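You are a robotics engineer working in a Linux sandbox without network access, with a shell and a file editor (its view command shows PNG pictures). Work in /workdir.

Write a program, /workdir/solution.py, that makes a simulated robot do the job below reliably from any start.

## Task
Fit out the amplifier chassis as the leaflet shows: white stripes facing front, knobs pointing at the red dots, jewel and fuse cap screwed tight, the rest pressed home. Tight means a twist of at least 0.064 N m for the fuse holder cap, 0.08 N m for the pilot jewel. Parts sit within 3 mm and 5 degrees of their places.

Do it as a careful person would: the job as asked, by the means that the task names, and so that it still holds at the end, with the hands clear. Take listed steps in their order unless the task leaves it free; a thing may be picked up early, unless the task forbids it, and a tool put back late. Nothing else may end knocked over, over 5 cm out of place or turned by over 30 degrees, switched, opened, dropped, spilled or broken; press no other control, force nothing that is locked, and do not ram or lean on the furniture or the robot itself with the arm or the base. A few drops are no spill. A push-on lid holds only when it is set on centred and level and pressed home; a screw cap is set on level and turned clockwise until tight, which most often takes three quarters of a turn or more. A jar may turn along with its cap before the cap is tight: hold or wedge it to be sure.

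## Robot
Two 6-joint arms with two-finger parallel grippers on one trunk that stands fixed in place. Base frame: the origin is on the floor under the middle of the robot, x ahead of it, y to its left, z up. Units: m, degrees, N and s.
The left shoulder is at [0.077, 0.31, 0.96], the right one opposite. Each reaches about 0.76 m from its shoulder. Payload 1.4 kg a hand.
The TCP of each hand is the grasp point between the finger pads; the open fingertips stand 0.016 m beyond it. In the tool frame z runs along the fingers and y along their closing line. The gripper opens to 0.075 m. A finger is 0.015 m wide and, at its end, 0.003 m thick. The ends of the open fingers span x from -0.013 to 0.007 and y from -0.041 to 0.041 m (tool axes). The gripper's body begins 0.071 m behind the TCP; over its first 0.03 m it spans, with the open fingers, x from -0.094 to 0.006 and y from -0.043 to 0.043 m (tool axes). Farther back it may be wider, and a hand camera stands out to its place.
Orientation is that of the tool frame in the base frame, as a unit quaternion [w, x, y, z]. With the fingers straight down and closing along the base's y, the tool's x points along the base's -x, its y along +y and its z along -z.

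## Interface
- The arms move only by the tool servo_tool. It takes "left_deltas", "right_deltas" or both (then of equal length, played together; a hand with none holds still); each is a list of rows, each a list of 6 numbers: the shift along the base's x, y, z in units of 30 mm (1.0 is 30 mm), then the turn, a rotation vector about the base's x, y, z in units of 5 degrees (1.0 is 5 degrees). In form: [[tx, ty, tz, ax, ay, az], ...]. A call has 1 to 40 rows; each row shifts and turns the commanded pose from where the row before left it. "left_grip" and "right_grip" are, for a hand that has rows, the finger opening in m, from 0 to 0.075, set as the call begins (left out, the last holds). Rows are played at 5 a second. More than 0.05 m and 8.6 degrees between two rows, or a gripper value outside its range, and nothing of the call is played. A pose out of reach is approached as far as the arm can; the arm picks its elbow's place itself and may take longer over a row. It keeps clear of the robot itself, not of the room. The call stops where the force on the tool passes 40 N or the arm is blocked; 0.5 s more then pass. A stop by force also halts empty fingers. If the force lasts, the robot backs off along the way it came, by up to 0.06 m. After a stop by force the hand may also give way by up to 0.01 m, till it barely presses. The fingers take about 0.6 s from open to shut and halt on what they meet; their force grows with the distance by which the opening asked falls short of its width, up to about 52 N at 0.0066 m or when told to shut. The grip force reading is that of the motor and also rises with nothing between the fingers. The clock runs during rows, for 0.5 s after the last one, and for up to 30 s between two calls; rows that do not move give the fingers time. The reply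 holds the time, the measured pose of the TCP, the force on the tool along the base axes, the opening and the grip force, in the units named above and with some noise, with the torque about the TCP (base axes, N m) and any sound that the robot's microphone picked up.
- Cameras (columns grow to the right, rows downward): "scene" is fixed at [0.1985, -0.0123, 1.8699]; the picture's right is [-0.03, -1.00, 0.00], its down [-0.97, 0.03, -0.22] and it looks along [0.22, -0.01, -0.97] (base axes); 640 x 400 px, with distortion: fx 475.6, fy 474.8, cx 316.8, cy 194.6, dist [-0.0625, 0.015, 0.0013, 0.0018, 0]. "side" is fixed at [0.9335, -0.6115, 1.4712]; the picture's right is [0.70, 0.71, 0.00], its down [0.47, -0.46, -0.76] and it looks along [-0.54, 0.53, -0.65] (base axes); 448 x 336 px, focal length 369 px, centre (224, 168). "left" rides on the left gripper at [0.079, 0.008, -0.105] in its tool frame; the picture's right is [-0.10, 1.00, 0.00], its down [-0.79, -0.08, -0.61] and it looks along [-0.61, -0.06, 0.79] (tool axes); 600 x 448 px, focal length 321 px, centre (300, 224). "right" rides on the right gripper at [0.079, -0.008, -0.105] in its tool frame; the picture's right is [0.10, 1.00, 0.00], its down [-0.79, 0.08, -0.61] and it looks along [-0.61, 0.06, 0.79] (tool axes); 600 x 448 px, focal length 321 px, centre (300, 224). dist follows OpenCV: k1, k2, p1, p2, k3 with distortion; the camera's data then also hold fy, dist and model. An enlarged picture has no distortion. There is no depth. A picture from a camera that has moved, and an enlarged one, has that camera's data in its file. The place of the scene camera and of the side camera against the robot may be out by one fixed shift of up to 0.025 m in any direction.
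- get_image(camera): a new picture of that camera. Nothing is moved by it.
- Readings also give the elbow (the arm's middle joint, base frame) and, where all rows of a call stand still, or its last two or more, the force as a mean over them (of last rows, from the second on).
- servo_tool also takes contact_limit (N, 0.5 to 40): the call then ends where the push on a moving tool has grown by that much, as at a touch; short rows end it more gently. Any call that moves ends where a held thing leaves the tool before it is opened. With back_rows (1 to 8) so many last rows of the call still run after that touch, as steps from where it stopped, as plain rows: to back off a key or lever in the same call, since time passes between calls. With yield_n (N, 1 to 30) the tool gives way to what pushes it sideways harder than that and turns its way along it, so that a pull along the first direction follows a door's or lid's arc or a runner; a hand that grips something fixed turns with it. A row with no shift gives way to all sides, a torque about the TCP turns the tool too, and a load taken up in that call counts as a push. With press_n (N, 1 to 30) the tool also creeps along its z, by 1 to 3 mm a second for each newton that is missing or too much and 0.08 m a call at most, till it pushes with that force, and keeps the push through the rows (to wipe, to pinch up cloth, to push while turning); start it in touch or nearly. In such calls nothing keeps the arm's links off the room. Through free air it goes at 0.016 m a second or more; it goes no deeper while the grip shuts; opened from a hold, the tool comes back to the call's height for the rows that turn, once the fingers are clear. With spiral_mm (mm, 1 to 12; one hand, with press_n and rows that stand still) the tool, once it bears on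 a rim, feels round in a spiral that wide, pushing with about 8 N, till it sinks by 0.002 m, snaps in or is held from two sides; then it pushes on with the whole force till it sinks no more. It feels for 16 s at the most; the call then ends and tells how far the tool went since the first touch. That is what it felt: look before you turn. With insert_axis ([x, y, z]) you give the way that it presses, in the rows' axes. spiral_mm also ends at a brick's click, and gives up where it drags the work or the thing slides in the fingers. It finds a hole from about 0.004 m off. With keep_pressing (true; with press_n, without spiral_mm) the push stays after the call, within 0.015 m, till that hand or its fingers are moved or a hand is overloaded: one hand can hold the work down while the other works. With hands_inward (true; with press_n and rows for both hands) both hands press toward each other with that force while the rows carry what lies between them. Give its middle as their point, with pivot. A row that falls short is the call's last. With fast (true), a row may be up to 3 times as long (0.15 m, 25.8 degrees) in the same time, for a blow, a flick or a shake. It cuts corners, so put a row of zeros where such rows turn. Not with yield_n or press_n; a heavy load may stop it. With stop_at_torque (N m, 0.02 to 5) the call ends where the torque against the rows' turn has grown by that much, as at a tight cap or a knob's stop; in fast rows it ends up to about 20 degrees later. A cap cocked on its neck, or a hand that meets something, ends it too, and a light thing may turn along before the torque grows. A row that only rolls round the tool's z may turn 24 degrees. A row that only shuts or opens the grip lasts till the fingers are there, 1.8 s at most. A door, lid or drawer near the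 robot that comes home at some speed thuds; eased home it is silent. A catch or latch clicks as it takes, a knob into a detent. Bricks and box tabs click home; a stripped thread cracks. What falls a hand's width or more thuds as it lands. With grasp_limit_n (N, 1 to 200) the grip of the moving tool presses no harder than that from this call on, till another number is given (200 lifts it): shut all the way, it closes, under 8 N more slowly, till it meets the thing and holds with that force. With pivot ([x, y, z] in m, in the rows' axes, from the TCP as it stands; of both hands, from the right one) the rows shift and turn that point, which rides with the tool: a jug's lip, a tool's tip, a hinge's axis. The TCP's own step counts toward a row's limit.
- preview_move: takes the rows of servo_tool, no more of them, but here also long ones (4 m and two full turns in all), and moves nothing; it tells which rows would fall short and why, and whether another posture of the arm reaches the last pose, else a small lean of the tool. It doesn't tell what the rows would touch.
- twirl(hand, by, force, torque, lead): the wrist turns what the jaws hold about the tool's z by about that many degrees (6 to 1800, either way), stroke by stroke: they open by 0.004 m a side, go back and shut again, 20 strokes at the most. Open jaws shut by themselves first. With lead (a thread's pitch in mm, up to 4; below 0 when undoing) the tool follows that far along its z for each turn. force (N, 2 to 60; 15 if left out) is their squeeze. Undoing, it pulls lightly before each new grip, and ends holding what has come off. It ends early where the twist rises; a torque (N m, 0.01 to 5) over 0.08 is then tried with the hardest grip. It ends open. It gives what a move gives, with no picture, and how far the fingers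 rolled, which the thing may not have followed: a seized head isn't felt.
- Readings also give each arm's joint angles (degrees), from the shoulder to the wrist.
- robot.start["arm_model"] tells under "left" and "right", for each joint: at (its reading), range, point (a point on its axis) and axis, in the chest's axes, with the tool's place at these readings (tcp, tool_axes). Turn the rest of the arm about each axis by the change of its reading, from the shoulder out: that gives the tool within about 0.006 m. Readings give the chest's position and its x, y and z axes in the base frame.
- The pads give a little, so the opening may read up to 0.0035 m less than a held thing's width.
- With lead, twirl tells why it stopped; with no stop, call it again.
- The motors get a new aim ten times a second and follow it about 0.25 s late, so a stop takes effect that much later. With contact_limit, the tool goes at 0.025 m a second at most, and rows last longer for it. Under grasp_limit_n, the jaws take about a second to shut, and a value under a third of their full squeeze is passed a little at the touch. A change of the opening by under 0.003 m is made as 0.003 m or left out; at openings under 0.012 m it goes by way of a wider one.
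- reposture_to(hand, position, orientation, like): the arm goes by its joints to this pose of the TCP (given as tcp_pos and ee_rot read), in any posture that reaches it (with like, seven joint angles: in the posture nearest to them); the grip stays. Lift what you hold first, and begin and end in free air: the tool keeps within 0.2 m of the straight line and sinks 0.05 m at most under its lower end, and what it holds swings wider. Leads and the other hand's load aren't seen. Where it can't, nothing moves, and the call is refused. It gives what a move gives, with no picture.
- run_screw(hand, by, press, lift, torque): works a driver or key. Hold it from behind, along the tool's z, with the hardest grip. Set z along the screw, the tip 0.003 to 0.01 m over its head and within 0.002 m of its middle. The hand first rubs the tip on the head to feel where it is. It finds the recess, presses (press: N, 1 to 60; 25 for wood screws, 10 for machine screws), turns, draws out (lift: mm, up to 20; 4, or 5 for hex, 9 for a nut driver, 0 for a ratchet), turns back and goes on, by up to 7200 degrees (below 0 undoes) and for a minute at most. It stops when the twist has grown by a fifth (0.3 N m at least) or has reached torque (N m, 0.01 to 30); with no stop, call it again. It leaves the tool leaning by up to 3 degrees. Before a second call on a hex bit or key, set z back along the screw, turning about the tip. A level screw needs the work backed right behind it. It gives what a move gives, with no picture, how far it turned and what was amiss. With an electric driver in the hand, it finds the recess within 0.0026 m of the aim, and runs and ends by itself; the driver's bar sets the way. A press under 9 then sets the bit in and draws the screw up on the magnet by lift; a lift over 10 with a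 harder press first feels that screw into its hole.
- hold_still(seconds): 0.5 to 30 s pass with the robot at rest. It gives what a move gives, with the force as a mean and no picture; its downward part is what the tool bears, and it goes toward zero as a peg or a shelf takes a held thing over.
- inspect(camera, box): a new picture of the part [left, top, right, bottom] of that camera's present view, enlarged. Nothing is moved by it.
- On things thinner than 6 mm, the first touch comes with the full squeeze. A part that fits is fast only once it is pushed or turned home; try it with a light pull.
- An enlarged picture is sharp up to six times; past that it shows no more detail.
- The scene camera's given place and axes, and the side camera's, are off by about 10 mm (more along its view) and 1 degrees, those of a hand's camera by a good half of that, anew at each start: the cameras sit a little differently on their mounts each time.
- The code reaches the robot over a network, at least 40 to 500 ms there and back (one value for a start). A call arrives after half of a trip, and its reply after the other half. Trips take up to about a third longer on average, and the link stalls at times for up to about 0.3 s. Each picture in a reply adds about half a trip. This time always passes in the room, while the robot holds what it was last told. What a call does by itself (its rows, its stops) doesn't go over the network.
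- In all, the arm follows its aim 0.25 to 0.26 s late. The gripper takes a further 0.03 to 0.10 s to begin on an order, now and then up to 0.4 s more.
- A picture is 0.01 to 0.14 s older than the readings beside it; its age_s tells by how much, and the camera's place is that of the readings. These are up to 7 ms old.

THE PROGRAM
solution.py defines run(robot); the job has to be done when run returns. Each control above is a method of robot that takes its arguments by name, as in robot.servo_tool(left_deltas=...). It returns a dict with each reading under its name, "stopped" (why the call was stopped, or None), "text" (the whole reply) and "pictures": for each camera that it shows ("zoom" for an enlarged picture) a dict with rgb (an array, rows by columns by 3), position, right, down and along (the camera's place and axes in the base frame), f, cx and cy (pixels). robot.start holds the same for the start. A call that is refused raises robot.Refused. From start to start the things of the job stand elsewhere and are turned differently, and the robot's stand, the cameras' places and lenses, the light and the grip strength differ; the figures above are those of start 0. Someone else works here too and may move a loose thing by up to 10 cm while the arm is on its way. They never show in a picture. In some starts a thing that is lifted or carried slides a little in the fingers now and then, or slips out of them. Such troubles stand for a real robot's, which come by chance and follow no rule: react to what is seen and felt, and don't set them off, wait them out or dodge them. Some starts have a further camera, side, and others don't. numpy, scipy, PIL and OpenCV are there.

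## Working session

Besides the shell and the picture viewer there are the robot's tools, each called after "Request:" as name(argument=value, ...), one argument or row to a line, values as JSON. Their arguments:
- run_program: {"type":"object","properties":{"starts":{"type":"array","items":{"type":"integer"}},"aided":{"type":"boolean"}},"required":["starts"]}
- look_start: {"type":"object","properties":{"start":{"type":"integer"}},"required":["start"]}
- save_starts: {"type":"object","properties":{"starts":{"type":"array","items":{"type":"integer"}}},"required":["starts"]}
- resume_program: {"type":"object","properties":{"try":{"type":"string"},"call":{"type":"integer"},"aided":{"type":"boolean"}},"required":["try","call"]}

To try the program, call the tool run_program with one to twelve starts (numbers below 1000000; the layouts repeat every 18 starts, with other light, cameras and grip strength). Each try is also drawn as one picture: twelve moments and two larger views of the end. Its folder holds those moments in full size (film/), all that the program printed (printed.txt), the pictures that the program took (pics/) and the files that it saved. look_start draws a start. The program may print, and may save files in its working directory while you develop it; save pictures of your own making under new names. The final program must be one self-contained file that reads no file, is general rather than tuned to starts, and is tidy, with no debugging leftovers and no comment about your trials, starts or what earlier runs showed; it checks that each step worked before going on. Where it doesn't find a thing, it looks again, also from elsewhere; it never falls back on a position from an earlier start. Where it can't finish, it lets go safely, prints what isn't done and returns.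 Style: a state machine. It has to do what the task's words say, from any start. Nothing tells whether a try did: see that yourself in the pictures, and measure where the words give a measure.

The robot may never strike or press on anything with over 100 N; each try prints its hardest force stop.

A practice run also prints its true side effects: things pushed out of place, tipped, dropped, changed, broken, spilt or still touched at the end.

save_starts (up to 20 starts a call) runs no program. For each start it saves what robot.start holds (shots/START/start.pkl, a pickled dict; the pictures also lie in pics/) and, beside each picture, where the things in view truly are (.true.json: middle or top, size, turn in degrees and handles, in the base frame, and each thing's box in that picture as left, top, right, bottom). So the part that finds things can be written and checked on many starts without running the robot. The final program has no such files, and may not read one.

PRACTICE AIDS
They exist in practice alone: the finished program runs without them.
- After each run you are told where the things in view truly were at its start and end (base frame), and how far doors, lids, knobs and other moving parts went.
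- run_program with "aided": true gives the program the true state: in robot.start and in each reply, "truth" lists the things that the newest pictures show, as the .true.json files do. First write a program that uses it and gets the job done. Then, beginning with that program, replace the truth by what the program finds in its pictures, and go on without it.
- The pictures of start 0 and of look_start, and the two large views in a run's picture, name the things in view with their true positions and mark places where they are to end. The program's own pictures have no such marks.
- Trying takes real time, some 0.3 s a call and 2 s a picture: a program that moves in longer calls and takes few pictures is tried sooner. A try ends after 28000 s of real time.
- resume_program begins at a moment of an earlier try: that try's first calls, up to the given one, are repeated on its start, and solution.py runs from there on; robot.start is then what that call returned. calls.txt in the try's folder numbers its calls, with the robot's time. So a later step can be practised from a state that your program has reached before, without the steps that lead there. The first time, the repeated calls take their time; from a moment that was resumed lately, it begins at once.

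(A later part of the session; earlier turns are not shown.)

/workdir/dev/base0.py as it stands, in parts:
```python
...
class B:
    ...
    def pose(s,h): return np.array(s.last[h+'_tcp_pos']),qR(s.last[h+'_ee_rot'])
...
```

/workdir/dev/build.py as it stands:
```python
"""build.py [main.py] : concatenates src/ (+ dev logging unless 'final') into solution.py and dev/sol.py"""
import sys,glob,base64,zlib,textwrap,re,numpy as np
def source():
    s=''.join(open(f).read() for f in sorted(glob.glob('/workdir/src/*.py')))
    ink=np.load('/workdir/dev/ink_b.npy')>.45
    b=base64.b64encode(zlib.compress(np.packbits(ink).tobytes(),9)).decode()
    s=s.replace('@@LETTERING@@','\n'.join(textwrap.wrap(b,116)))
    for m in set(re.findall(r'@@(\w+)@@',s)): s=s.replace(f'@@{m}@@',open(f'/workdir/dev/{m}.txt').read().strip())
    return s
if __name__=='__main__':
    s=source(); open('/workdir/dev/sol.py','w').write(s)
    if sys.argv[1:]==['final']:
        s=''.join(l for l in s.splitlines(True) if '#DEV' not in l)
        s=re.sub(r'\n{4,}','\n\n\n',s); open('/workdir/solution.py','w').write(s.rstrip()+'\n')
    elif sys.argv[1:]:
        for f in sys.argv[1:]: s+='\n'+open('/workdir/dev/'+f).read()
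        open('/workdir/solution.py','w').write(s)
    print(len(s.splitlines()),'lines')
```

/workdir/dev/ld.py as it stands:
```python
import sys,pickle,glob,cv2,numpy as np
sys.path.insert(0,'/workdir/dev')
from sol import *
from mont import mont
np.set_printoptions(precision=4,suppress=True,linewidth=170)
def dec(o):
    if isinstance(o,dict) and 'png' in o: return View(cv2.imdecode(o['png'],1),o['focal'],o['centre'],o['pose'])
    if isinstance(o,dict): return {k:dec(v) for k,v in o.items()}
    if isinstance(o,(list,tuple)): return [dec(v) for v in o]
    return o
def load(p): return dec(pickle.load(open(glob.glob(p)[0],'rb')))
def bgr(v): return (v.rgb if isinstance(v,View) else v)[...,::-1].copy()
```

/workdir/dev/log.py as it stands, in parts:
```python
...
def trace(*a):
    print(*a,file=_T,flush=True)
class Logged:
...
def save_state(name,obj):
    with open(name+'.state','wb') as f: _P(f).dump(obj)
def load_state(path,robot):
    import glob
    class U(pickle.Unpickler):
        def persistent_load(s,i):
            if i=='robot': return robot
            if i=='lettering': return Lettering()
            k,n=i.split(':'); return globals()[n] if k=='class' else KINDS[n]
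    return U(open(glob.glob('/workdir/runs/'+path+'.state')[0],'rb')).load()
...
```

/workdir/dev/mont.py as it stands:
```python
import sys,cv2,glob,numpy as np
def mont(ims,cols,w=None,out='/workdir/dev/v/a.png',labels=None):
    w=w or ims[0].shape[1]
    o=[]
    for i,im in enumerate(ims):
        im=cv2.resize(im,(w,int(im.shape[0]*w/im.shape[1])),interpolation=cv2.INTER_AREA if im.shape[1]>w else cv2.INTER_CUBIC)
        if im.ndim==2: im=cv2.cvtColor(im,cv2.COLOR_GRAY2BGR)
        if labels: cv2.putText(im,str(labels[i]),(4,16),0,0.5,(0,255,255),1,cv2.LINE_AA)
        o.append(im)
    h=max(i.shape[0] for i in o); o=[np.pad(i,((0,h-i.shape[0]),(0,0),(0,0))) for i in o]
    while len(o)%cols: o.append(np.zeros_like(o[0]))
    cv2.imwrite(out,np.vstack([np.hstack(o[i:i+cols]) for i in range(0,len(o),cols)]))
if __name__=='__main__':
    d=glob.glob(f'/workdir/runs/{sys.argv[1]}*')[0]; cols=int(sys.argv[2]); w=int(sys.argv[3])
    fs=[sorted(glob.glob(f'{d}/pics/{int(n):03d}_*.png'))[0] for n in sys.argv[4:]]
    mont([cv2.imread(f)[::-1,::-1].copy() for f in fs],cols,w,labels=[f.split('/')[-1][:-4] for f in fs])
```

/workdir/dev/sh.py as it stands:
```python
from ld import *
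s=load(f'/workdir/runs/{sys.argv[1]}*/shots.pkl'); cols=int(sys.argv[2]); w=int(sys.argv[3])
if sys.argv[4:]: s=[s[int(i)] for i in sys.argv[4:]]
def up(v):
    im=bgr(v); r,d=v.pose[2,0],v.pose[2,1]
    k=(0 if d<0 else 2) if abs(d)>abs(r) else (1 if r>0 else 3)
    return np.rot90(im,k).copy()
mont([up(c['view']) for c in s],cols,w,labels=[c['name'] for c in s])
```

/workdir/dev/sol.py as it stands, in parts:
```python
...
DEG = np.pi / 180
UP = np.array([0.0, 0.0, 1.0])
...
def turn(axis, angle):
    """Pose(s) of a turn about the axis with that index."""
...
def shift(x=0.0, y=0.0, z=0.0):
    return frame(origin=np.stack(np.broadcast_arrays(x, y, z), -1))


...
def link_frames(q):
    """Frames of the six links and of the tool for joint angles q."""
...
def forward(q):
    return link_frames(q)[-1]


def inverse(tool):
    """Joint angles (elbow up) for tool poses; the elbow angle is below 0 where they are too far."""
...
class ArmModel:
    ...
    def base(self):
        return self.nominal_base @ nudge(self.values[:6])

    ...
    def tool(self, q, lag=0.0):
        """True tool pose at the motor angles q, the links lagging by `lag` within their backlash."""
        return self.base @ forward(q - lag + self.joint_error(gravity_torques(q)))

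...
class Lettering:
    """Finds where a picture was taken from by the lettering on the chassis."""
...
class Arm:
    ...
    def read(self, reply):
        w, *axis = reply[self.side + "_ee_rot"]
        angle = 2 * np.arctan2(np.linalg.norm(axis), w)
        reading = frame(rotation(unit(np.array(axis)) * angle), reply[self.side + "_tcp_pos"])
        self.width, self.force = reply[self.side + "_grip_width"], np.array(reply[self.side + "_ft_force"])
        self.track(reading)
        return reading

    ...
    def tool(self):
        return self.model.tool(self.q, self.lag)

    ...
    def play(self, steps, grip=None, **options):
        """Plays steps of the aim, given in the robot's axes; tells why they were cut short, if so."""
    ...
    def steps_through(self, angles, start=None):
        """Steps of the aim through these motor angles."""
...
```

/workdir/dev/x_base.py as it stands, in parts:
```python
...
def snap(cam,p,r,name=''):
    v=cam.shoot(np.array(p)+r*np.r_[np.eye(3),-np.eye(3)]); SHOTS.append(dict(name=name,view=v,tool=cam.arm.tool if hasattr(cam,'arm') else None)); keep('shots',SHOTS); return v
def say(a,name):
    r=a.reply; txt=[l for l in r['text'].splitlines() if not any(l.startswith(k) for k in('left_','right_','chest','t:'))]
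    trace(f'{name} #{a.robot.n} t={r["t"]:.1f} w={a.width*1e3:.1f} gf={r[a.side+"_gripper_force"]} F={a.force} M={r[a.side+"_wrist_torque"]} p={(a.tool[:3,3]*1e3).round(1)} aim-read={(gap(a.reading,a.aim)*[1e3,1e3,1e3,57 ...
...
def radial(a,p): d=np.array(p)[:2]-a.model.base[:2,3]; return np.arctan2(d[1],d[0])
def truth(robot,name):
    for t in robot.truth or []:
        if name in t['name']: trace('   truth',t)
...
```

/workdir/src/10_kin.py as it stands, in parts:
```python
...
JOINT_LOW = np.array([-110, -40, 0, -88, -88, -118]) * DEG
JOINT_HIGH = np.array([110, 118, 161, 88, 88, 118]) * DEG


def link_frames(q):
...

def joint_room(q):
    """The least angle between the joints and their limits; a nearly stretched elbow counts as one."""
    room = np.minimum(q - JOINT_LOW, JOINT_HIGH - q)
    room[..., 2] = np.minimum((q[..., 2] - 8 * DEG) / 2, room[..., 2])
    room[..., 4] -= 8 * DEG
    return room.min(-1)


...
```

```bash
cd /workdir && cut -c1-150 runs/009_start0/trace.txt | tail -22; cat > dev/jac.py <<'E'
from ld import *
def jac(q):
    l=link_frames(q); tip=l[-1][:3,3]
    ax=[l[0][:3,2],*[k[:3,1] for k in l[1:4]],-l[4][:3,0],l[5][:3,2]]
    return np.array([np.r_[np.cross(a,tip-k[:3,3]),a] for a,k in zip(ax,l)]).T
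E
cd dev; python3 -c "
from jac import *
D=load('/workdir/runs/009*/D.pkl'); q0=D[0]['aim']; np.set_printoptions(precision=2)
print(q0/DEG)
for d in D: print(d['tag'][:4],((d['aim']-q0)/DEG)[[0]],(d['aim']-d['q'])/DEG,-(jac(d['q']).T@d['F']))
"
```

```text
settle 1 [-2.0995  1.0556 -2.211 ] [0.4063 0.2064 0.3297]
settle 2 [-0.5367 -1.5904  0.0105] [-0.117   0.0895 -0.0212]
down #162 t=175.0 w=0.0 gf=40.1 F=[-0.1 -1.1  1.1] M=[-0.02, 0.0, -0.03] p=[-159.9   51.9  -37.4] aim-read=[ 0.9  0.6 -1.5  0.1  0.1  0.3] left joints
down #163 t=176.2 w=0.0 gf=39.6 F=[-0.2  0.2  0.8] M=[0.0, 0.0, 0.03] p=[-160.    52.2  -39.2] aim-read=[ 0.8 -0.  -0.7  0.  -0.   0.2] left joints al
down #164 t=177.3 w=0.0 gf=39.9 F=[0.1 1.1 0.3] M=[-0.05, 0.05, -0.02] p=[-160.    52.3  -40. ] aim-read=[ 1.1  0.4 -0.9  0.  -0.   0.2] left joints a
down #165 t=178.5 w=0.0 gf=40.4 F=[-0.2 -0.3  0.5] M=[0.03, 0.05, -0.02] p=[-160.    51.9  -40.7] aim-read=[ 0.7  0.1 -1.2  0.1 -0.   0.2] left joints
down #166 t=179.7 w=0.0 gf=40.3 F=[-1.9  1.6  2. ] M=[-0.02, -0.01, -0.03] p=[-159.9   52.1  -42.2] aim-read=[ 0.7 -0.  -0.8  0.  -0.   0.2] left join
down #167 t=180.8 w=0.0 gf=39.6 F=[-2.5  1.1  3.1] M=[0.0, -0.01, -0.02] p=[-159.9   52.3  -42.1] aim-read=[ 1.   0.4 -1.8  0.  -0.   0.2] left joints
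down #168 t=182.0 w=0.0 gf=40.5 F=[-2.6  2.   3.8] M=[-0.04, 0.04, 0.0] p=[-159.9   52.3  -42.3] aim-read=[ 1.   0.4 -2.7  0.  -0.   0.2] left joints 
down #169 t=183.1 w=0.0 gf=40.3 F=[-2.4  2.   5.1] M=[-0.03, 0.01, -0.01] p=[-159.9   52.3  -42.4] aim-read=[ 1.   0.4 -3.6  0.  -0.   0.2] left joint
down #170 t=184.3 w=0.0 gf=39.9 F=[-3.8  1.9  6.6] M=[0.04, 0.02, -0.03] p=[-159.9   52.3  -42.4] aim-read=[ 1.   0.4 -4.6  0.  -0.   0.2] left joints
down #171 t=185.5 w=0.0 gf=40.2 F=[-3.5  1.2  5.7] M=[0.0, 0.05, -0.02] p=[-159.9   52.3  -42.4] aim-read=[ 1.   0.4 -5.6  0.  -0.   0.2] left joints 
down #172 t=186.6 w=0.0 gf=40.2 F=[-6.4  3.4 12.6] M=[0.02, 0.11, 0.01] p=[-159.8   52.3  -42.7] aim-read=[ 1.   0.5 -9.3  0.  -0.   0.2] left joints 
down #173 t=187.8 w=0.0 gf=39.8 F=[-10.6   5.4  16.3] M=[0.02, 0.08, 0.02] p=[-159.8   52.2  -42.9] aim-read=[  0.6  -0.1 -13.    0.2   0.3   0.1] lef
down #174 t=188.9 w=0.0 gf=40.2 F=[-12.7   6.4  21.3] M=[0.02, 0.04, -0.03] p=[-160.    51.9  -43.2] aim-read=[  0.8   0.2 -16.7   0.3   0.4   0.3] le
down #175 t=190.1 w=0.0 gf=40.2 F=[-16.9   8.4  25.7] M=[0.02, 0.08, -0.05] p=[-160.2   52.4  -43.6] aim-read=[  1.3   0.3 -20.3   0.5   0.9   0.3] le
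down #176 t=191.1 w=0.0 gf=0.1 F=[-0.9 -0.7  0.4] M=[0.04, 0.02, 0.06] p=[-161.6   53.   -42.5] aim-read=[0. 0. 0. 0. 0. 0.] left joints allow a turn 
down #177 t=192.3 w=0.0 gf=0.1 F=[-4.7  1.2  8.5] M=[0.05, 0.1, 0.0] p=[-161.4   52.8  -42.7] aim-read=[-0.7 -0.7 -3.8  0.   0.1 -0. ] left joints all
up #183 t=199.8 w=0.0 gf=0.0 F=[-2.3  2.2  0.2] M=[-0.01, -0.05, 0.05] p=[-159.9   54.2    0.8] aim-read=[-2.5 -2.3  2.9  0.   0.2 -0.3] left joints a
contact #184 t=203.7 w=0.0 gf=0.2 F=[0.2 0.  0.8] M=[0.01, -0.02, -0.01] p=[-159.5   54.3  -42.2] aim-read=[0. 0. 0. 0. 0. 0.] left joints allow a tur
stopped in row 17 (left hand): the force on the tool changed by as much as was asked; the commanded pose now lies on the row's line, as far along as t
up #185 t=205.3 w=0.0 gf=0.0 F=[ 0.3 -0.5 -0.8] M=[-0.01, 0.01, 0.0] p=[-160.1   54.1  -25.2] aim-read=[ 0.5  0.2  3.1 -0.  -0.1  0. ] left joints all
[-28.38  29.   118.44 -24.9   -0.5    2.06]
arr [0.] [-0.06  0.57 -0.39  0.27 -0.09  0.13] [-0.16  0.6   0.64  0.25 -0.06 -0.01]
wait [0.] [-0.02  0.57 -0.39  0.27 -0.11  0.16] [-0.15 -0.08 -0.15 -0.09 -0.04  0.02]
wait [0.] [-0.17  0.51 -0.25  0.05  0.    0.09] [-0.06  0.36 -0.26 -0.09 -0.01  0.05]
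wait [0.] [-0.05  0.57 -0.44  0.32 -0.1   0.14] [-0.21  0.22  0.14  0.06 -0.11 -0.02]
swee [0.1] [-0.03  0.38 -0.18  0.11  0.17  0.23] [-0.17  0.37  0.28  0.13 -0.07 -0.02]
swee [0.2] [-0.02  0.18  0.16 -0.26 -0.11  0.21] [-0.    0.27  0.57  0.27  0.02  0.  ]
swee [0.3] [-0.04  0.21 -0.25  0.65  0.2   0.18] [ 0.38  0.61  0.04 -0.02  0.15  0.06]
swee [0.4] [ 0.19  0.28 -0.17  0.26 -0.06  0.16] [0.22 0.37 0.04 0.04 0.11 0.04]
swee [0.5] [ 0.18  0.14 -0.09  0.45  0.13  0.01] [-0.04 -0.04 -0.42 -0.19 -0.02  0.01]
swee [0.6] [ 0.38  0.01  0.    0.4  -0.11  0.22] [ 0.07 -0.1   0.76  0.34  0.09  0.02]
swee [0.7] [ 0.29  0.05 -0.01  0.25 -0.01  0.22] [-0.08  0.06 -0.1  -0.07 -0.02 -0.01]
swee [0.8] [ 0.32 -0.07  0.06  0.34 -0.08  0.06] [-0.13  0.7   0.32  0.12 -0.02  0.01]
swee [0.9] [0.14 0.09 0.17 0.1  0.26 0.06] [0.1  0.23 0.06 0.04 0.04 0.03]
swee [1.] [ 0.15 -0.01  0.02  0.12 -0.01 -0.05] [ 0.2   0.16 -0.11 -0.06  0.06  0.04]
swee [0.9] [ 0.14 -0.11 -0.03 -0.11 -0.2  -0.03] [-0.47  0.22  0.37  0.18 -0.22 -0.04]
swee [0.8] [ 0.14 -0.24 -0.28  0.25 -0.42 -0.18] [-0.32 -0.03 -0.06 -0.04 -0.11 -0.04]
swee [0.7] [ 0.09 -0.28 -0.33  0.09 -0.5  -0.17] [ 0.18 -1.04 -0.81 -0.4   0.09  0.03]
swee [0.6] [ 0.1  -0.39 -0.25  0.09 -0.5   0.13] [-0.17 -0.54 -0.74 -0.37 -0.07  0.01]
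swee [0.5] [ 0.18 -0.29  0.02 -0.13 -0.48  0.15] [-0.56 -0.26  0.47  0.19 -0.22 -0.12]
swee [0.4] [ 0.2  -0.4  -0.11  0.02 -0.48  0.12] [ 0.01  0.08  0.35  0.14  0.02 -0.04]
swee [0.3] [ 0.13 -0.44 -0.12 -0.12 -0.54  0.08] [ 0.11 -0.67 -0.32 -0.19  0.02 -0.  ]
swee [0.2] [-0.1  -0.27 -0.12  0.19  0.   -0.18] [-0.21 -0.06  0.07  0.02 -0.09 -0.05]
swee [0.1] [ 0.11 -0.43 -0.17  0.4  -0.41 -0.06] [-0.3   0.01  0.84  0.42 -0.11 -0.11]
swee [-0.] [ 0.09 -0.41 -0.23  0.06 -0.56 -0.16] [-0.41  0.    0.12  0.06 -0.16 -0.04]
swee [-0.1] [ 0.09 -0.53 -0.23  0.27 -0.45  0.06] [-0.41 -0.39 -0.55 -0.25 -0.16 -0.06]
swee [-0.2] [ 0.12 -0.43  0.02 -0.09 -0.31 -0.06] [-0.53 -0.44  0.07  0.01 -0.21 -0.08]
swee [-0.3] [ 0.1  -0.49  0.04 -0.44 -0.61 -0.1 ] [-0.23 -0.48 -0.38 -0.17 -0.12 -0.06]
swee [-0.4] [ 0.06 -0.42  0.1  -0.03 -0.1  -0.16] [-0.22 -0.15  0.23  0.09 -0.11 -0.06]
swee [-0.5] [ 0.04 -0.36  0.08 -0.16 -0.23 -0.16] [ 0.2  -0.14  0.09  0.06  0.08  0.02]
swee [-0.6] [ 0.18 -0.31 -0.04  0.21 -0.48  0.04] [0.05 0.51 0.55 0.23 0.02 0.02]
swee [-0.7] [-0.18 -0.28 -0.12 -0.03 -0.09 -0.16] [ 0.24  0.91  1.02  0.46  0.02 -0.05]
swee [-0.8] [-0.01 -0.25 -0.17 -0.11 -0.32 -0.13] [-0.02 -0.49 -0.54 -0.24 -0.    0.  ]
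swee [-0.9] [-0.13 -0.24 -0.29  0.13 -0.24 -0.04] [ 0.16 -0.31 -0.29 -0.15  0.08  0.04]
swee [-1.] [ 0.03 -0.3  -0.11  0.07 -0.34 -0.12] [ 0.13 -0.58  0.31  0.09  0.03  0.02]
jump [1.] [ 0.05  0.59 -0.39  0.22  0.23 -0.09] [ 0.29  0.42 -0.39 -0.21  0.1   0.1 ]
wait [1.] [ 0.07  0.61 -0.4   0.21  0.22 -0.08] [0.05 0.36 0.54 0.27 0.02 0.02]
jump [-1.] [-0.1  -0.23 -0.46  0.15 -0.29 -0.31] [-0.22 -0.99 -0.58 -0.3  -0.12 -0.07]
wait [-1.] [-0.13 -0.25 -0.49  0.21 -0.27 -0.33] [-0.3  -0.57 -0.36 -0.2  -0.12 -0.06]
jump [2.] [0.73 0.63 0.29 1.52 0.77 0.53] [ 1.23  1.03 -0.41 -0.21  0.49  0.2 ]
wait [2.] [0.7  0.64 0.25 1.56 0.9  0.54] [0.76 2.1  0.72 0.33 0.23 0.07]
jump [-2.] [ 0.13 -0.33 -0.17  0.3  -0.33 -0.21] [-0.33 -0.04  0.21  0.07 -0.17 -0.04]
wait [-2.] [ 0.12 -0.34 -0.04  0.   -0.41 -0.23] [ 0.14 -0.23  0.04 -0.02  0.05  0.03]
jump [0.5] [ 0.89  0.65 -0.54  0.24 -0.39  0.41] [-0.37  0.2  -0.52 -0.21 -0.12 -0.01]
wait [0.5] [ 0.79  0.59 -0.57  0.4  -0.54  0.52] [0.09 0.36 0.16 0.09 0.03 0.03]
jump [-0.] [ 0.57  0.25 -0.89  0.26 -1.08  0.23] [0.41 0.06 0.23 0.1  0.16 0.05]
wait [-0.] [ 0.53  0.23 -0.9   0.29 -1.05  0.2 ] [-0.27  0.13  0.13  0.05 -0.13 -0.06]
low [0.24] [-0.03  0.6  -0.22 -0.12  0.23 -0.16] [0.14 0.06 0.03 0.01 0.07 0.04]
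down [0.24] [ 0.06  0.38 -0.28  0.06  0.18 -0.08] [0.45 0.53 0.47 0.25 0.2  0.03]
down [0.24] [ 0.01  0.24 -0.17 -0.08  0.13 -0.13] [-0.06  0.26  0.09  0.05 -0.03  0.02]
down [0.24] [ 0.1   0.29 -0.19 -0.11  0.07 -0.06] [-0.4   0.01 -0.13 -0.07 -0.11 -0.01]
down [0.24] [-0.04  0.33 -0.16 -0.16  0.27 -0.12] [ 0.17  0.13  0.05  0.    0.07 -0.  ]
down [0.24] [ 0.    0.25 -0.15 -0.11  0.14 -0.13] [-0.19  0.31 -0.52 -0.21 -0.06 -0.03]
down [0.24] [ 0.09  0.48 -0.17 -0.31  0.08 -0.07] [ 0.11  0.67 -0.38 -0.14  0.04 -0.01]
down [0.24] [ 0.09  0.68 -0.18 -0.51  0.08 -0.07] [-0.22  0.82 -0.45 -0.17 -0.05  0.01]
down [0.24] [ 0.09  0.87 -0.19 -0.7   0.08 -0.07] [-0.25  1.39 -0.03  0.06 -0.08 -0.01]
down [0.24] [ 0.09  1.09 -0.19 -0.91  0.08 -0.07] [ 0.08  1.7  -0.2  -0.03  0.02 -0.03]
down [0.24] [ 0.09  1.31 -0.2  -1.12  0.08 -0.07] [ 0.27  1.46 -0.18 -0.03  0.13  0.03]
down [0.24] [ 0.1   2.13 -0.23 -1.91  0.07 -0.06] [-0.    3.38 -0.05  0.09  0.01  0.03]
down [0.24] [-0.03  2.9  -0.62 -1.9   0.16 -0.07] [ 0.07  3.91 -1.09 -0.31  0.03  0.04]
down [0.24] [-0.02  3.72 -0.85 -2.34  0.29 -0.16] [ 0.17  5.44 -0.81 -0.06  0.07 -0.  ]
down [0.24] [ 0.08  4.52 -1.45 -2.08  0.13 -0.15] [ 0.29  6.16 -1.76 -0.38  0.13  0.01]
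down [0.13] [0. 0. 0. 0. 0. 0.] [ 0.37  0.03 -0.13 -0.08  0.11  0.07]
down [0.13] [-0.15  0.81 -0.05 -0.66  0.08 -0.12] [ 0.48  2.27 -0.01  0.09  0.19  0.05]
side [0.45] [-0.06  1.16 -0.87 -0.24  0.25  0.04] [ 0.14  1.59 -1.8  -0.67  0.04  0.03]
side [0.13] [-0.24  0.8  -0.14 -0.47  0.37 -0.13] [ 0.3   1.56 -0.42 -0.12  0.16  0.04]
side [0.74] [-0.1   0.24  0.2   0.49  0.22  0.01] [ 0.22  1.04 -0.06  0.02  0.08  0.01]
side [-0.48] [-0.75  0.71 -0.58  0.58  0.36 -0.55] [-0.09  1.47 -1.12 -0.34  0.01 -0.03]
side [0.13] [-0.22  0.5  -0.07  0.27 -0.15 -0.11] [ 0.19  0.93 -0.65 -0.26  0.06  0.01]
up [0.13] [-0.46 -0.73 -0.03  0.96  0.08 -0.18] [-0.41 -0.38 -1.13 -0.54 -0.19 -0.01]
```

```bash
cd /workdir && tail -12 runs/008_start0/calls.txt; grep -c . runs/008_start0/calls.txt; grep "stopped in" runs/009_start0/trace.txt | cut -c1-400; python3 - <<'E'
p='/workdir/src/10_kin.py'; s=open(p).read()
s=s.replace('''def joint_room(q):''','''def jacobian(q):
    """The tool's shift and turn (rows) for a turn of each joint (columns)."""
    *links, tool = link_frames(q)
    axes = [links[0][..., :3, 2], *[link[..., :3, 1] for link in links[1:4]], -links[4][..., :3, 0], links[5][..., :3, 2]]
    return np.stack([np.concatenate([np.cross(axis, (tool - link)[..., :3, 3]), axis], -1)
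                     for axis, link in zip(axes, links)], -1)


def joint_room(q):''')
s=s.replace('''JOINT_HIGH = np.array([110, 118, 161, 88, 88, 118]) * DEG
''','''JOINT_HIGH = np.array([110, 118, 161, 88, 88, 118]) * DEG
STIFFNESS = np.array([80, 80, 80, 10, 10, 10])
''')
open(p,'w').write(s)
E
cat > dev/x3.py <<'E'
def run(robot):
    robot=Logged(robot); S=load_state('008_start0/hover',robot); robot.n=S['n']; A,B=S['arms']; L=Lettering(); G=S['G']
    sock=np.array([.06,-.012,.0125])
    for dz in (.008,.005,.004,.004):
        A.play([np.array([0,0,-dz/3,0,0,0])]*3); say(A,'down')
    snap(B.camera,sock+(0,0,.01),.025,'in'); truth(robot,'power')
    S['n']=robot.n; save_state('in',S)
    q0=A.q.copy(); J=jacobian(q0)
    for F in (3,6,9,12,15,18,21,25,30):
        st=A.play(A.steps_through([q0+J.T@[0,0,-F,0,0,0]/STIFFNESS])+[np.zeros(6)]*2); say(A,f'F{F}')
        snap(B.camera,sock+(0,0,.01),.025,f'F{F}'); truth(robot,'power')
        if st: break
    A.play(A.steps_through([q0])); say(A,'relaxed'); snap(B.camera,sock+(0,0,.01),.025,'relaxed'); truth(robot,'power')
    A.play(A.steps_through([q0+J.T@[0,0,3,0,0,0]/STIFFNESS])+[np.zeros(6)]*2); say(A,'pull'); snap(B.camera,sock+(0,0,.01),.025,'pull'); truth(robot,'power')
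E
sed -i 's/\[:400\])/[:300])/; s/for k in(.left_.,.right_.,.chest.,.t:.))/for k in("left_","right_","chest","t:","left joints","right joints"))/' dev/x_base.py
python3 dev/build.py log.py x_base.py x3.py; python3 -c "
import re;print(open('/workdir/dev/x_base.py').read().count('left joints'))"
```

```text
124 150.2 s servo_tool
125 151.0 s servo_tool
126 151.7 s servo_tool
127 151.8 s inspect
128 151.9 s inspect
129 171.0 s servo_tool
130 171.0 s inspect
131 173.3 s servo_tool
132 173.3 s inspect
133 174.8 s servo_tool
134 176.6 s servo_tool
135 176.6 s inspect
135
down #176 t=191.1 w=0.0 gf=0.1 F=[-0.9 -0.7  0.4] M=[0.04, 0.02, 0.06] p=[-161.6   53.   -42.5] aim-read=[0. 0. 0. 0. 0. 0.] left joints allow a turn about the tool's z of: [120.0, -120.0] | stops so far: 1, the hardest at 41 N | stopped in row 3 (left hand): the force on the tool passed its limit at 41 N (the readings are from after the stop); the commanded pose is now the measured one
contact #184 t=203.7 w=0.0 gf=0.2 F=[0.2 0.  0.8] M=[0.01, -0.02, -0.01] p=[-159.5   54.3  -42.2] aim-read=[0. 0. 0. 0. 0. 0.] left joints allow a turn about the tool's z of: [120.0, -120.0] | stops so far: 1, the hardest at 41 N | stopped in row 17 (left hand): the force on the tool changed by as much as was asked; the commanded pose now lies on the row's line, as far along as the tool got
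stopped in row 17 (left hand): the force on the tool changed by as much as was asked; the commanded pose now lies on the row's line, as far along as the tool got
863 lines
1
```

Request:
resume_program(
  try="008_start0",
  call=128,
  aided=true,
)

```text
start 0: the program ran to its end; ended at 165 s after 17 calls; force stops 0; side effects: ta power1 is still touched; picture: runs/010_start0/film.png
truly, at the start (base frame, m): mains fuse middle [0.463, -0.195, 0.761], turned -90.0 degrees; rectifier tube middle [0.415, 0.473, 0.758], turned -171.0 degrees; power tube middle [0.681, 0.33, 0.755], turned -14.0 degrees; power tube middle [0.503, 0.31, 0.791], turned -90.0 degrees; preamp tube middle [0.413, 0.415, 0.779], turned -90.0 degrees; preamp tube middle [0.339, 0.452, 0.75], turned 62.0 degrees; preamp tube middle [0.636, 0.457, 0.75], turned 100.0 degrees; tube shield middle [0.597, -0.23, 0.77], turned -65.0 degrees; tube shield middle [0.695, -0.286, 0.754], turned 127.0 degrees; tube shield middle [0.472, -0.409, 0.754], turned 22.0 degrees; can capacitor middle [0.503, 0.4, 0.786], turned -90.0 degrees; pilot bulb middle [0.463, -0.275, 0.76], turned -90.0 degrees; fuse holder cap middle [0.388, -0.233, 0.766], turned 76.0 degrees; pilot jewel middle [0.403, -0.3, 0.772], turned -90.0 degrees; pointer knob middle [0.525, -0.195, 0.765], turned -90.0 degrees; pointer knob middle [0.525, -0.255, 0.765], turned -90.0 degrees
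truly, at the end (base frame, m): rectifier tube middle [0.415, 0.473, 0.758], turned -171.0 degrees; power tube middle [0.681, 0.33, 0.755], turned -14.0 degrees; power tube middle [0.646, 0.037, 0.848], turned -90.0 degrees; preamp tube middle [0.413, 0.415, 0.779], turned -90.0 degrees; preamp tube middle [0.339, 0.452, 0.75], turned 62.0 degrees; preamp tube middle [0.636, 0.457, 0.75], turned 100.0 degrees; tube shield middle [0.597, -0.23, 0.77], turned -65.0 degrees; tube shield middle [0.695, -0.286, 0.754], turned 127.0 degrees; tube shield middle [0.472, -0.409, 0.754], turned 22.0 degrees; can capacitor middle [0.503, 0.4, 0.786], turned -90.0 degrees; fuse holder cap middle [0.388, -0.233, 0.766], turned 76.0 degrees; pilot jewel middle [0.403, -0.3, 0.772], turned -90.0 degrees; pointer knob middle [0.525, -0.195, 0.765], turned -90.0 degrees; pointer knob middle [0.525, -0.255, 0.765], turned -90.0 degrees; pointer knob middle [0.525, -0.315, 0.765], turned -90.0 degrees; amplifier chassis middle [0.585, 0.05, 0.8], turned -90.0 degrees
```

```bash
cd /workdir && grep -v "681" runs/010_start0/trace.txt | sed "s/'name': 'power tube', //; s/'size': [^]]*], //"; cd dev; python3 sh.py 010 6 250
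```

```text
down #129 t=153.2 w=27.7 gf=51.8 F=[ 8.6 -3.5 -0.3] M=[0.13, 0.05, 0.03] p=[ 60.9 -13.   64.9] aim-read=[ 1.  -1.4  0.7 -0.4 -0.2 -0.2] 
down #130 t=154.4 w=27.7 gf=52.1 F=[0.3 0.5 0.7] M=[0.02, 0.07, 0.01] p=[ 60.3 -12.9  60.6] aim-read=[ 1.9 -0.7  0.  -0.4 -0.2  0.1] 
down #131 t=155.6 w=27.7 gf=51.9 F=[ 0.5 -0.3  0. ] M=[0.03, 0.01, -0.01] p=[ 60.5 -13.1  57.1] aim-read=[ 1.7 -0.7 -0.5 -0.3 -0.3 -0. ] 
down #132 t=156.9 w=27.7 gf=52.0 F=[-7.9  2.7 -0.3] M=[-0.01, -0.03, 0.0] p=[ 60.6 -12.7  53.4] aim-read=[ 1.3 -1.7 -0.8 -0.4 -0.3 -0.2] 
   truth {'centre': [0.645, 0.037, 0.845], 'yaw': -90.0, 'tilt': 0, 'foot_top_z': [0.8, 0.889]}
F3 #134 t=158.2 w=27.7 gf=51.8 F=[ 0.  -0.9  2.7] M=[0.02, 0.01, 0.03] p=[ 60.1 -12.4  52.7] aim-read=[-13.7   6.5 -26.2   1.9   4.3   0.1] 
   truth {'centre': [0.645, 0.037, 0.845], 'yaw': -90.0, 'tilt': 0, 'foot_top_z': [0.8, 0.889]}
F6 #136 t=159.4 w=27.7 gf=52.5 F=[ 1.  -0.6  5.6] M=[0.04, 0.04, 0.04] p=[ 59.3 -12.1  51.7] aim-read=[-28.3  13.9 -50.6   3.8   8.5   0.1] 
   truth {'centre': [0.645, 0.037, 0.845], 'yaw': -90.0, 'tilt': 0, 'foot_top_z': [0.8, 0.889]}
F9 #138 t=160.7 w=27.7 gf=51.9 F=[-1.4 -0.3  8.8] M=[-0.01, -0.03, -0.01] p=[ 58.9 -11.7  50.6] aim-read=[-45.   20.7 -73.4   5.6  12.8   0.1] 
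   truth {'centre': [0.645, 0.037, 0.845], 'yaw': -90.0, 'tilt': 0, 'foot_top_z': [0.8, 0.889]}
F12 #140 t=162.5 w=27.7 gf=51.4 F=[ 0.8 -0.1  1.7] M=[0.02, 0.02, 0.01] p=[ 60.7 -12.6  53.9] aim-read=[0. 0. 0. 0. 0. 0.] stops so far: 1 | stopped in row 3 (left hand): the arm was blocked; the commanded pose is now the measured one
   truth {'centre': [0.645, 0.037, 0.845], 'yaw': -90.0, 'tilt': 0, 'foot_top_z': [0.8, 0.889]}
relaxed #142 t=163.4 w=27.7 gf=52.3 F=[0.4 0.3 1.8] M=[0.02, 0.04, 0.03] p=[ 61.  -12.3  53.7] aim-read=[-0.3 -0.3 -0.3  0.  -0.  -0.1] stops so far: 1
   truth {'centre': [0.645, 0.038, 0.845], 'yaw': -90.0, 'tilt': 0, 'foot_top_z': [0.8, 0.889]}
pull #144 t=164.7 w=27.7 gf=51.7 F=[ 0.6  0.4 -1. ] M=[-0.01, 0.06, 0.0] p=[ 61.6 -12.4  57.8] aim-read=[12.5 -4.8 23.9 -1.9 -4.   0. ] stops so far: 1
   truth {'centre': [0.646, 0.037, 0.848], 'yaw': -90.0, 'tilt': 0, 'foot_top_z': [0.803, 0.893]}
```

View /workdir/dev/v/a.png

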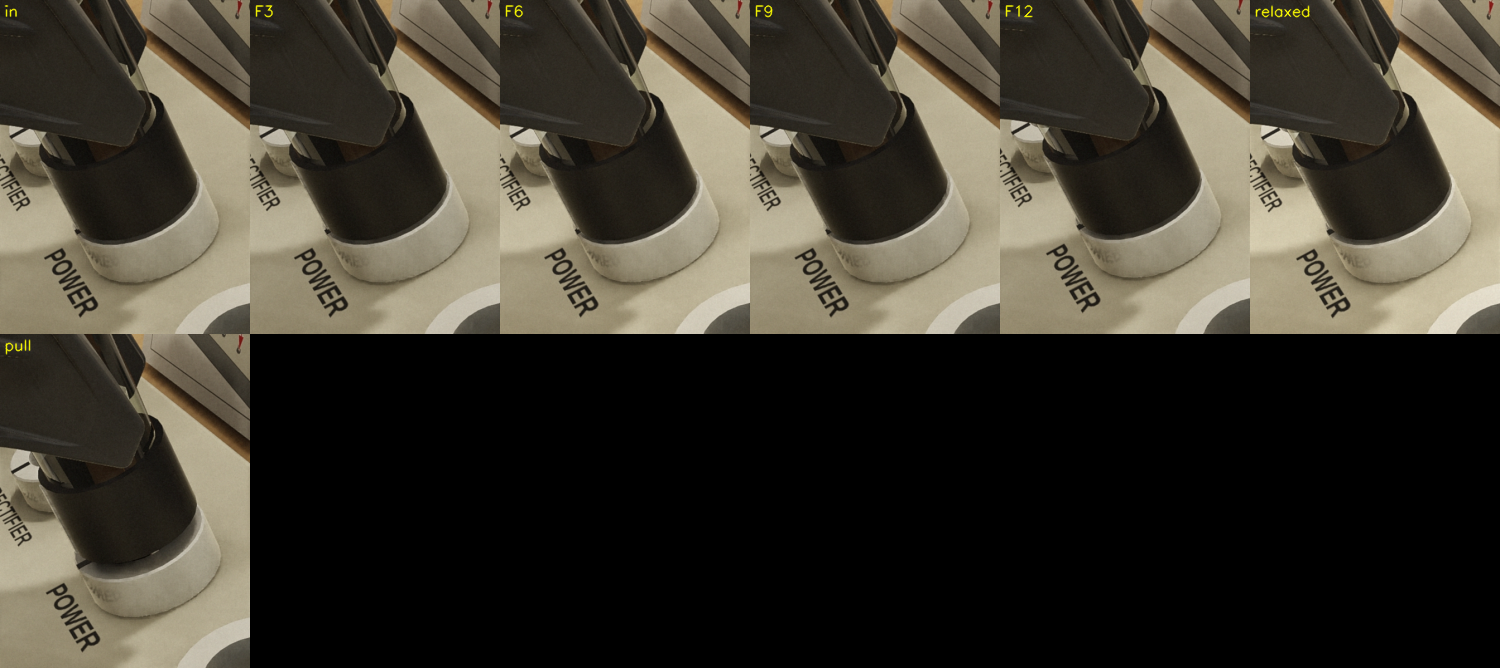

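```bash
cd /workdir && cat start0/pics/000_scene.json | head -c 1200; echo; python3 -c "
import json,glob
for f in glob.glob('shots/0/pics/*scene.true.json'): 
    d=json.load(open(f)); print(type(d)); print(d if not isinstance(d,list) else d[:3])
" | cut -c1-1500
```

```text
{"position": [0.1985, -0.0123, 1.8699], "right": [-0.0313, -0.9995, 0.0], "down": [-0.9739, 0.0305, -0.2249], "along": [0.2248, -0.007, -0.9744], "f": 475.6, "cx": 316.8, "cy": 194.6, "fy": 474.8, "dist": [-0.0625, 0.015, 0.0013, 0.0018, 0], "model": "radial", "age_s": 0.04}
<class 'dict'>
{'time_s': 0.0, 'things': [{'name': 'mains fuse', 'centre': [0.463, -0.195, 0.761], 'size': [0.006, 0.006, 0.032], 'yaw': -90.0, 'tilt': 0, 'foot_top_z': [0.745, 0.777]}, {'name': 'rectifier tube', 'centre': [0.415, 0.473, 0.758], 'size': [0.037, 0.037, 0.109], 'yaw': -171.0, 'tilt': 90, 'foot_top_z': [0.74, 0.777], 'box': [107, 198, 125, 243]}, {'name': 'power tube', 'centre': [0.681, 0.33, 0.755], 'size': [0.032, 0.032, 0.089], 'yaw': -14.0, 'tilt': 92, 'foot_top_z': [0.734, 0.776], 'box': [162, 107, 195, 126]}, {'name': 'power tube', 'centre': [0.503, 0.31, 0.791], 'size': [0.032, 0.032, 0.089], 'yaw': -90.0, 'tilt': 0, 'foot_top_z': [0.746, 0.835], 'box': [170, 171, 191, 189]}, {'name': 'preamp tube', 'centre': [0.413, 0.415, 0.779], 'size': [0.021, 0.021, 0.057], 'yaw': -90.0, 'tilt': 0, 'foot_top_z': [0.751, 0.808], 'box': [130, 214, 144, 225]}, {'name': 'preamp tube', 'centre': [0.339, 0.452, 0.75], 'size': [0.021, 0.021, 0.057], 'yaw': 62.0, 'tilt': 90, 'foot_top_z': [0.74, 0.761], 'box': [115, 245, 134, 260]}, {'name': 'preamp tube', 'centre': [0.636, 0.457, 0.75], 'size': [0.021, 0.021, 0.057], 'yaw': 100.0, 'tilt': 90, 'foot_top_z': [0.74, 0.761], 'box': [119, 130, 139, 141]}, {'name': 'tube shield', 'centre':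 [0.597, -0.23, 0.77], 'size': [0.027, 0.027, 0.062], 'yaw': -65.0, 'tilt': 90, 'foot_top_z': [0.751, 0.789], 'box': [391, 125, 414, 151]}, {'name': 'tube shield', 'centre': [0.695, -0.286, 0.754], 'size': [0.027, 0.027, 0.062], 'yaw': 127.0, 'tilt': 90, 'foot
```

```bash
cd /workdir/dev && cat > st0.py <<'E'
from ld import *
def aimed(yaw,pitch,roll=0): return turn(2,yaw)@turn(1,np.pi-pitch)@turn(2,roll)
np.set_printoptions(precision=1)
for r,th,h in ((.64,50,.042),(.64,50,.012),(.64,42,.012),(.64,65,.03),(.72,65,.03),(.56,30,.02),(.56,50,.02),(.47,0,.015),(.47,40,.015)):
    q=inverse(shift(r,0,-.162+.0125+h)@aimed(0,th*DEG)); J=jacobian(q); print(r,th,h,q/DEG)
    for inc in (0,10,20,30,40):
        F=np.array([np.tan(inc*DEG),0,-1])*20; W=np.r_[F,np.cross([0,0,-h],F)]
        dq=J.T@W/STIFFNESS; d=J@dq
        print('   inc',inc,'dq',dq[1:4]/DEG,'dx %.0f mm, %.1f deg'%(np.linalg.norm(d[:3])*1e3,np.linalg.norm(d[3:])/DEG))
E
python3 st0.py
```

```text
0.64 50 0.042 [ 0.  56.6 48.3 11.4  0.   0. ]
   inc 0 dq [ 8.9  5.7 17.9] dx 210 mm, 32.5 deg
   inc 10 dq [ 8.5  5.  13.2] dx 182 mm, 26.7 deg
   inc 20 dq [8.1 4.2 8.3] dx 152 mm, 20.5 deg
   inc 30 dq [7.6 3.3 2.6] dx 119 mm, 13.6 deg
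   inc 40 dq [ 7.1  2.2 -4.3] dx 81 mm, 5.0 deg
0.64 50 0.012 [ 0.  59.1 50.5  6.6  0.   0. ]
   inc 0 dq [ 8.9  5.6 17.9] dx 212 mm, 32.4 deg
   inc 10 dq [ 8.5  4.9 13.8] dx 186 mm, 27.2 deg
   inc 20 dq [8.1 4.1 9.5] dx 159 mm, 21.8 deg
   inc 30 dq [7.6 3.3 4.6] dx 128 mm, 15.5 deg
   inc 40 dq [ 7.1  2.2 -1.4] dx 91 mm, 7.9 deg
0.64 42 0.012 [ 0.  66.5 31.4 26.3  0.   0. ]
   inc 0 dq [ 8.9  5.4 14.7] dx 191 mm, 29.0 deg
   inc 10 dq [ 8.5  4.8 10.2] dx 166 mm, 23.5 deg
   inc 20 dq [8.1 4.1 5.5] dx 139 mm, 17.7 deg
   inc 30 dq [7.6 3.3 0.1] dx 110 mm, 11.1 deg
   inc 40 dq [ 7.1  2.4 -6.5] dx 78 mm, 3.0 deg
0.64 65 0.03 [  0.   52.6  70.6 -22.    0.    0. ]
   inc 0 dq [ 8.9  5.9 22.8] dx 241 mm, 37.6 deg
   inc 10 dq [ 8.5  5.1 19.4] dx 216 mm, 33.0 deg
   inc 20 dq [ 8.1  4.3 15.7] dx 189 mm, 28.0 deg
   inc 30 dq [ 7.6  3.3 11.5] dx 158 mm, 22.4 deg
   inc 40 dq [7.1 2.2 6.3] dx 121 mm, 15.6 deg
0.72 65 0.03 [ 0.  74.  27.7 -0.4  0.   0. ]
   inc 0 dq [10.   6.4 22.8] dx 270 mm, 39.2 deg
   inc 10 dq [ 9.6  5.8 19.4] dx 247 mm, 34.8 deg
   inc 20 dq [ 9.2  5.2 15.7] dx 222 mm, 30.2 deg
   inc 30 dq [ 8.8  4.6 11.5] dx 193 mm, 24.8 deg
   inc 40 dq [8.2 3.7 6.3] dx 158 mm, 18.3 deg
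0.56 30 0.02 [ 0.  53.5 49.5 33.3  0.   0. ]
   inc 0 dq [7.7 4.7 9.4] dx 138 mm, 21.8 deg
   inc 10 dq [7.4 3.9 4.3] dx 112 mm, 15.6 deg
   inc 20 dq [ 7.   3.1 -1. ] dx 86 mm, 9.0 deg
   inc 30 dq [ 6.5  2.2 -7.1] dx 63 mm, 1.5 deg
   inc 40 dq [  5.9   1.  -14.6] dx 57 mm, 7.7 deg
0.56 50 0.02 [ 0.  41.3 82.3 -7.4  0.   0. ]
   inc 0 dq [ 7.7  5.2 17.9] dx 188 mm, 30.8 deg
   inc 10 dq [ 7.4  4.4 13.6] dx 160 mm, 25.4 deg
   inc 20 dq [7.  3.4 9.2] dx 130 mm, 19.6 deg
   inc 30 dq [6.5 2.4 4.1] dx 97 mm, 12.9 deg
   inc 40 dq [ 5.9  1.1 -2.2] dx 58 mm, 4.8 deg
0.47 0 0.015 [ 0.  66.3 23.7 76.2  0.   0. ]
   inc 0 dq [ 6.4  3.  -5. ] dx 66 mm, 4.4 deg
   inc 10 dq [  6.1   2.3 -10.2] dx 67 mm, 1.8 deg
   inc 20 dq [  5.7   1.7 -15.7] dx 77 mm, 8.4 deg
   inc 30 dq [  5.2   0.9 -21.9] dx 97 mm, 15.9 deg
   inc 40 dq [  4.6  -0.1 -29.6] dx 128 mm, 25.0 deg
0.47 40 0.015 [ 0.  29.1 98.1 -1.   0.   0. ]
   inc 0 dq [ 6.4  4.6 13.8] dx 143 mm, 24.9 deg
   inc 10 dq [6.1 3.6 9.2] dx 113 mm, 19.0 deg
   inc 20 dq [5.7 2.6 4.4] dx 83 mm, 12.6 deg
   inc 30 dq [ 5.2  1.5 -1.2] dx 50 mm, 5.5 deg
   inc 40 dq [ 4.6  0.  -8. ] dx 27 mm, 3.3 deg
```

```bash
cd /workdir && cat >> dev/x_base.py <<'E'
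def force_aim(a,q0,F,point):
    T=forward(q0); R=a.model.base[:3,:3].T; F=R@F; r=R@(point-a.model.tool(q0)[:3,3])
    return q0+jacobian(q0).T@np.r_[F,np.cross(r,F)]/STIFFNESS
def push(a,q0,F,point,rest=2,**k): return a.play(a.steps_through([force_aim(a,q0,np.array(F,float),point)])+[np.zeros(6)]*rest,**k)
E
cat > dev/x4.py <<'E'
def run(robot):
    robot=Logged(robot); S=load_state('010_start0/in',robot); robot.n=S['n']; A,B=S['arms']; L=Lettering(); G=S['G']
    sock=np.array([.06,-.012,.0125]); az=radial(A,sock); u=np.array([np.cos(az),np.sin(az),0])
    q0=A.q.copy()
    for F in (10,12,14,16,18,20,23):
        inc=np.interp(F,[10,20],[20,36])*DEG
        push(A,q0,(0,0,-6),sock,0)
        st=push(A,q0,F*(u*np.tan(inc)-UP),sock); say(A,f'F{F}')
        snap(B.camera,sock+(0,0,.01),.025,f'F{F}'); truth(robot,'power')
        push(A,q0,(0,0,0),sock,0); push(A,q0,(0,0,2.5),sock); say(A,'pull'); snap(B.camera,sock+(0,0,.01),.025,'pull'); truth(robot,'power'); push(A,q0,(0,0,-1),sock,0)
E
cat > dev/tr.sh <<'E'
#!/bin/bash
grep -v "${2:-zzzz}" /workdir/runs/$1*/trace.txt | sed "s/'name': //; s/'size': [^]]*], //; s/, 'box'.*//; s/the commanded pose.*//; s/stops so far: [0-9]* *|*//"
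E
chmod +x dev/tr.sh; python3 dev/build.py log.py x_base.py x4.py
```

```text
863 lines
```

Request:
resume_program(
  try="010_start0",
  call=133,
  aided=true,
)

```text
start 0: the program ran to its end; ended at 195 s after 49 calls; force stops 0; side effects: ta power1 is still touched; picture: runs/011_start0/film.png
truly, at the start (base frame, m): mains fuse middle [0.463, -0.195, 0.761], turned -90.0 degrees; rectifier tube middle [0.415, 0.473, 0.758], turned -171.0 degrees; power tube middle [0.681, 0.33, 0.755], turned -14.0 degrees; power tube middle [0.503, 0.31, 0.791], turned -90.0 degrees; preamp tube middle [0.413, 0.415, 0.779], turned -90.0 degrees; preamp tube middle [0.339, 0.452, 0.75], turned 62.0 degrees; preamp tube middle [0.636, 0.457, 0.75], turned 100.0 degrees; tube shield middle [0.597, -0.23, 0.77], turned -65.0 degrees; tube shield middle [0.695, -0.286, 0.754], turned 127.0 degrees; tube shield middle [0.472, -0.409, 0.754], turned 22.0 degrees; can capacitor middle [0.503, 0.4, 0.786], turned -90.0 degrees; pilot bulb middle [0.463, -0.275, 0.76], turned -90.0 degrees; fuse holder cap middle [0.388, -0.233, 0.766], turned 76.0 degrees; pilot jewel middle [0.403, -0.3, 0.772], turned -90.0 degrees; pointer knob middle [0.525, -0.195, 0.765], turned -90.0 degrees; pointer knob middle [0.525, -0.255, 0.765], turned -90.0 degrees
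truly, at the end (base frame, m): rectifier tube middle [0.415, 0.473, 0.758], turned -171.0 degrees; power tube middle [0.681, 0.33, 0.755], turned -14.0 degrees; power tube middle [0.645, 0.038, 0.844], turned -90.0 degrees; preamp tube middle [0.413, 0.415, 0.779], turned -90.0 degrees; preamp tube middle [0.339, 0.452, 0.75], turned 62.0 degrees; preamp tube middle [0.636, 0.457, 0.75], turned 100.0 degrees; tube shield middle [0.597, -0.23, 0.77], turned -65.0 degrees; tube shield middle [0.695, -0.286, 0.754], turned 127.0 degrees; tube shield middle [0.472, -0.409, 0.754], turned 22.0 degrees; can capacitor middle [0.503, 0.4, 0.786], turned -90.0 degrees; pilot bulb middle [0.463, -0.275, 0.76], turned -90.0 degrees; fuse holder cap middle [0.388, -0.233, 0.766], turned 76.0 degrees; pilot jewel middle [0.403, -0.3, 0.772], turned -90.0 degrees; pointer knob middle [0.525, -0.195, 0.765], turned -90.0 degrees; pointer knob middle [0.525, -0.255, 0.765], turned -90.0 degrees; pointer knob middle [0.525, -0.315, 0.765], turned -90.0 degrees
```

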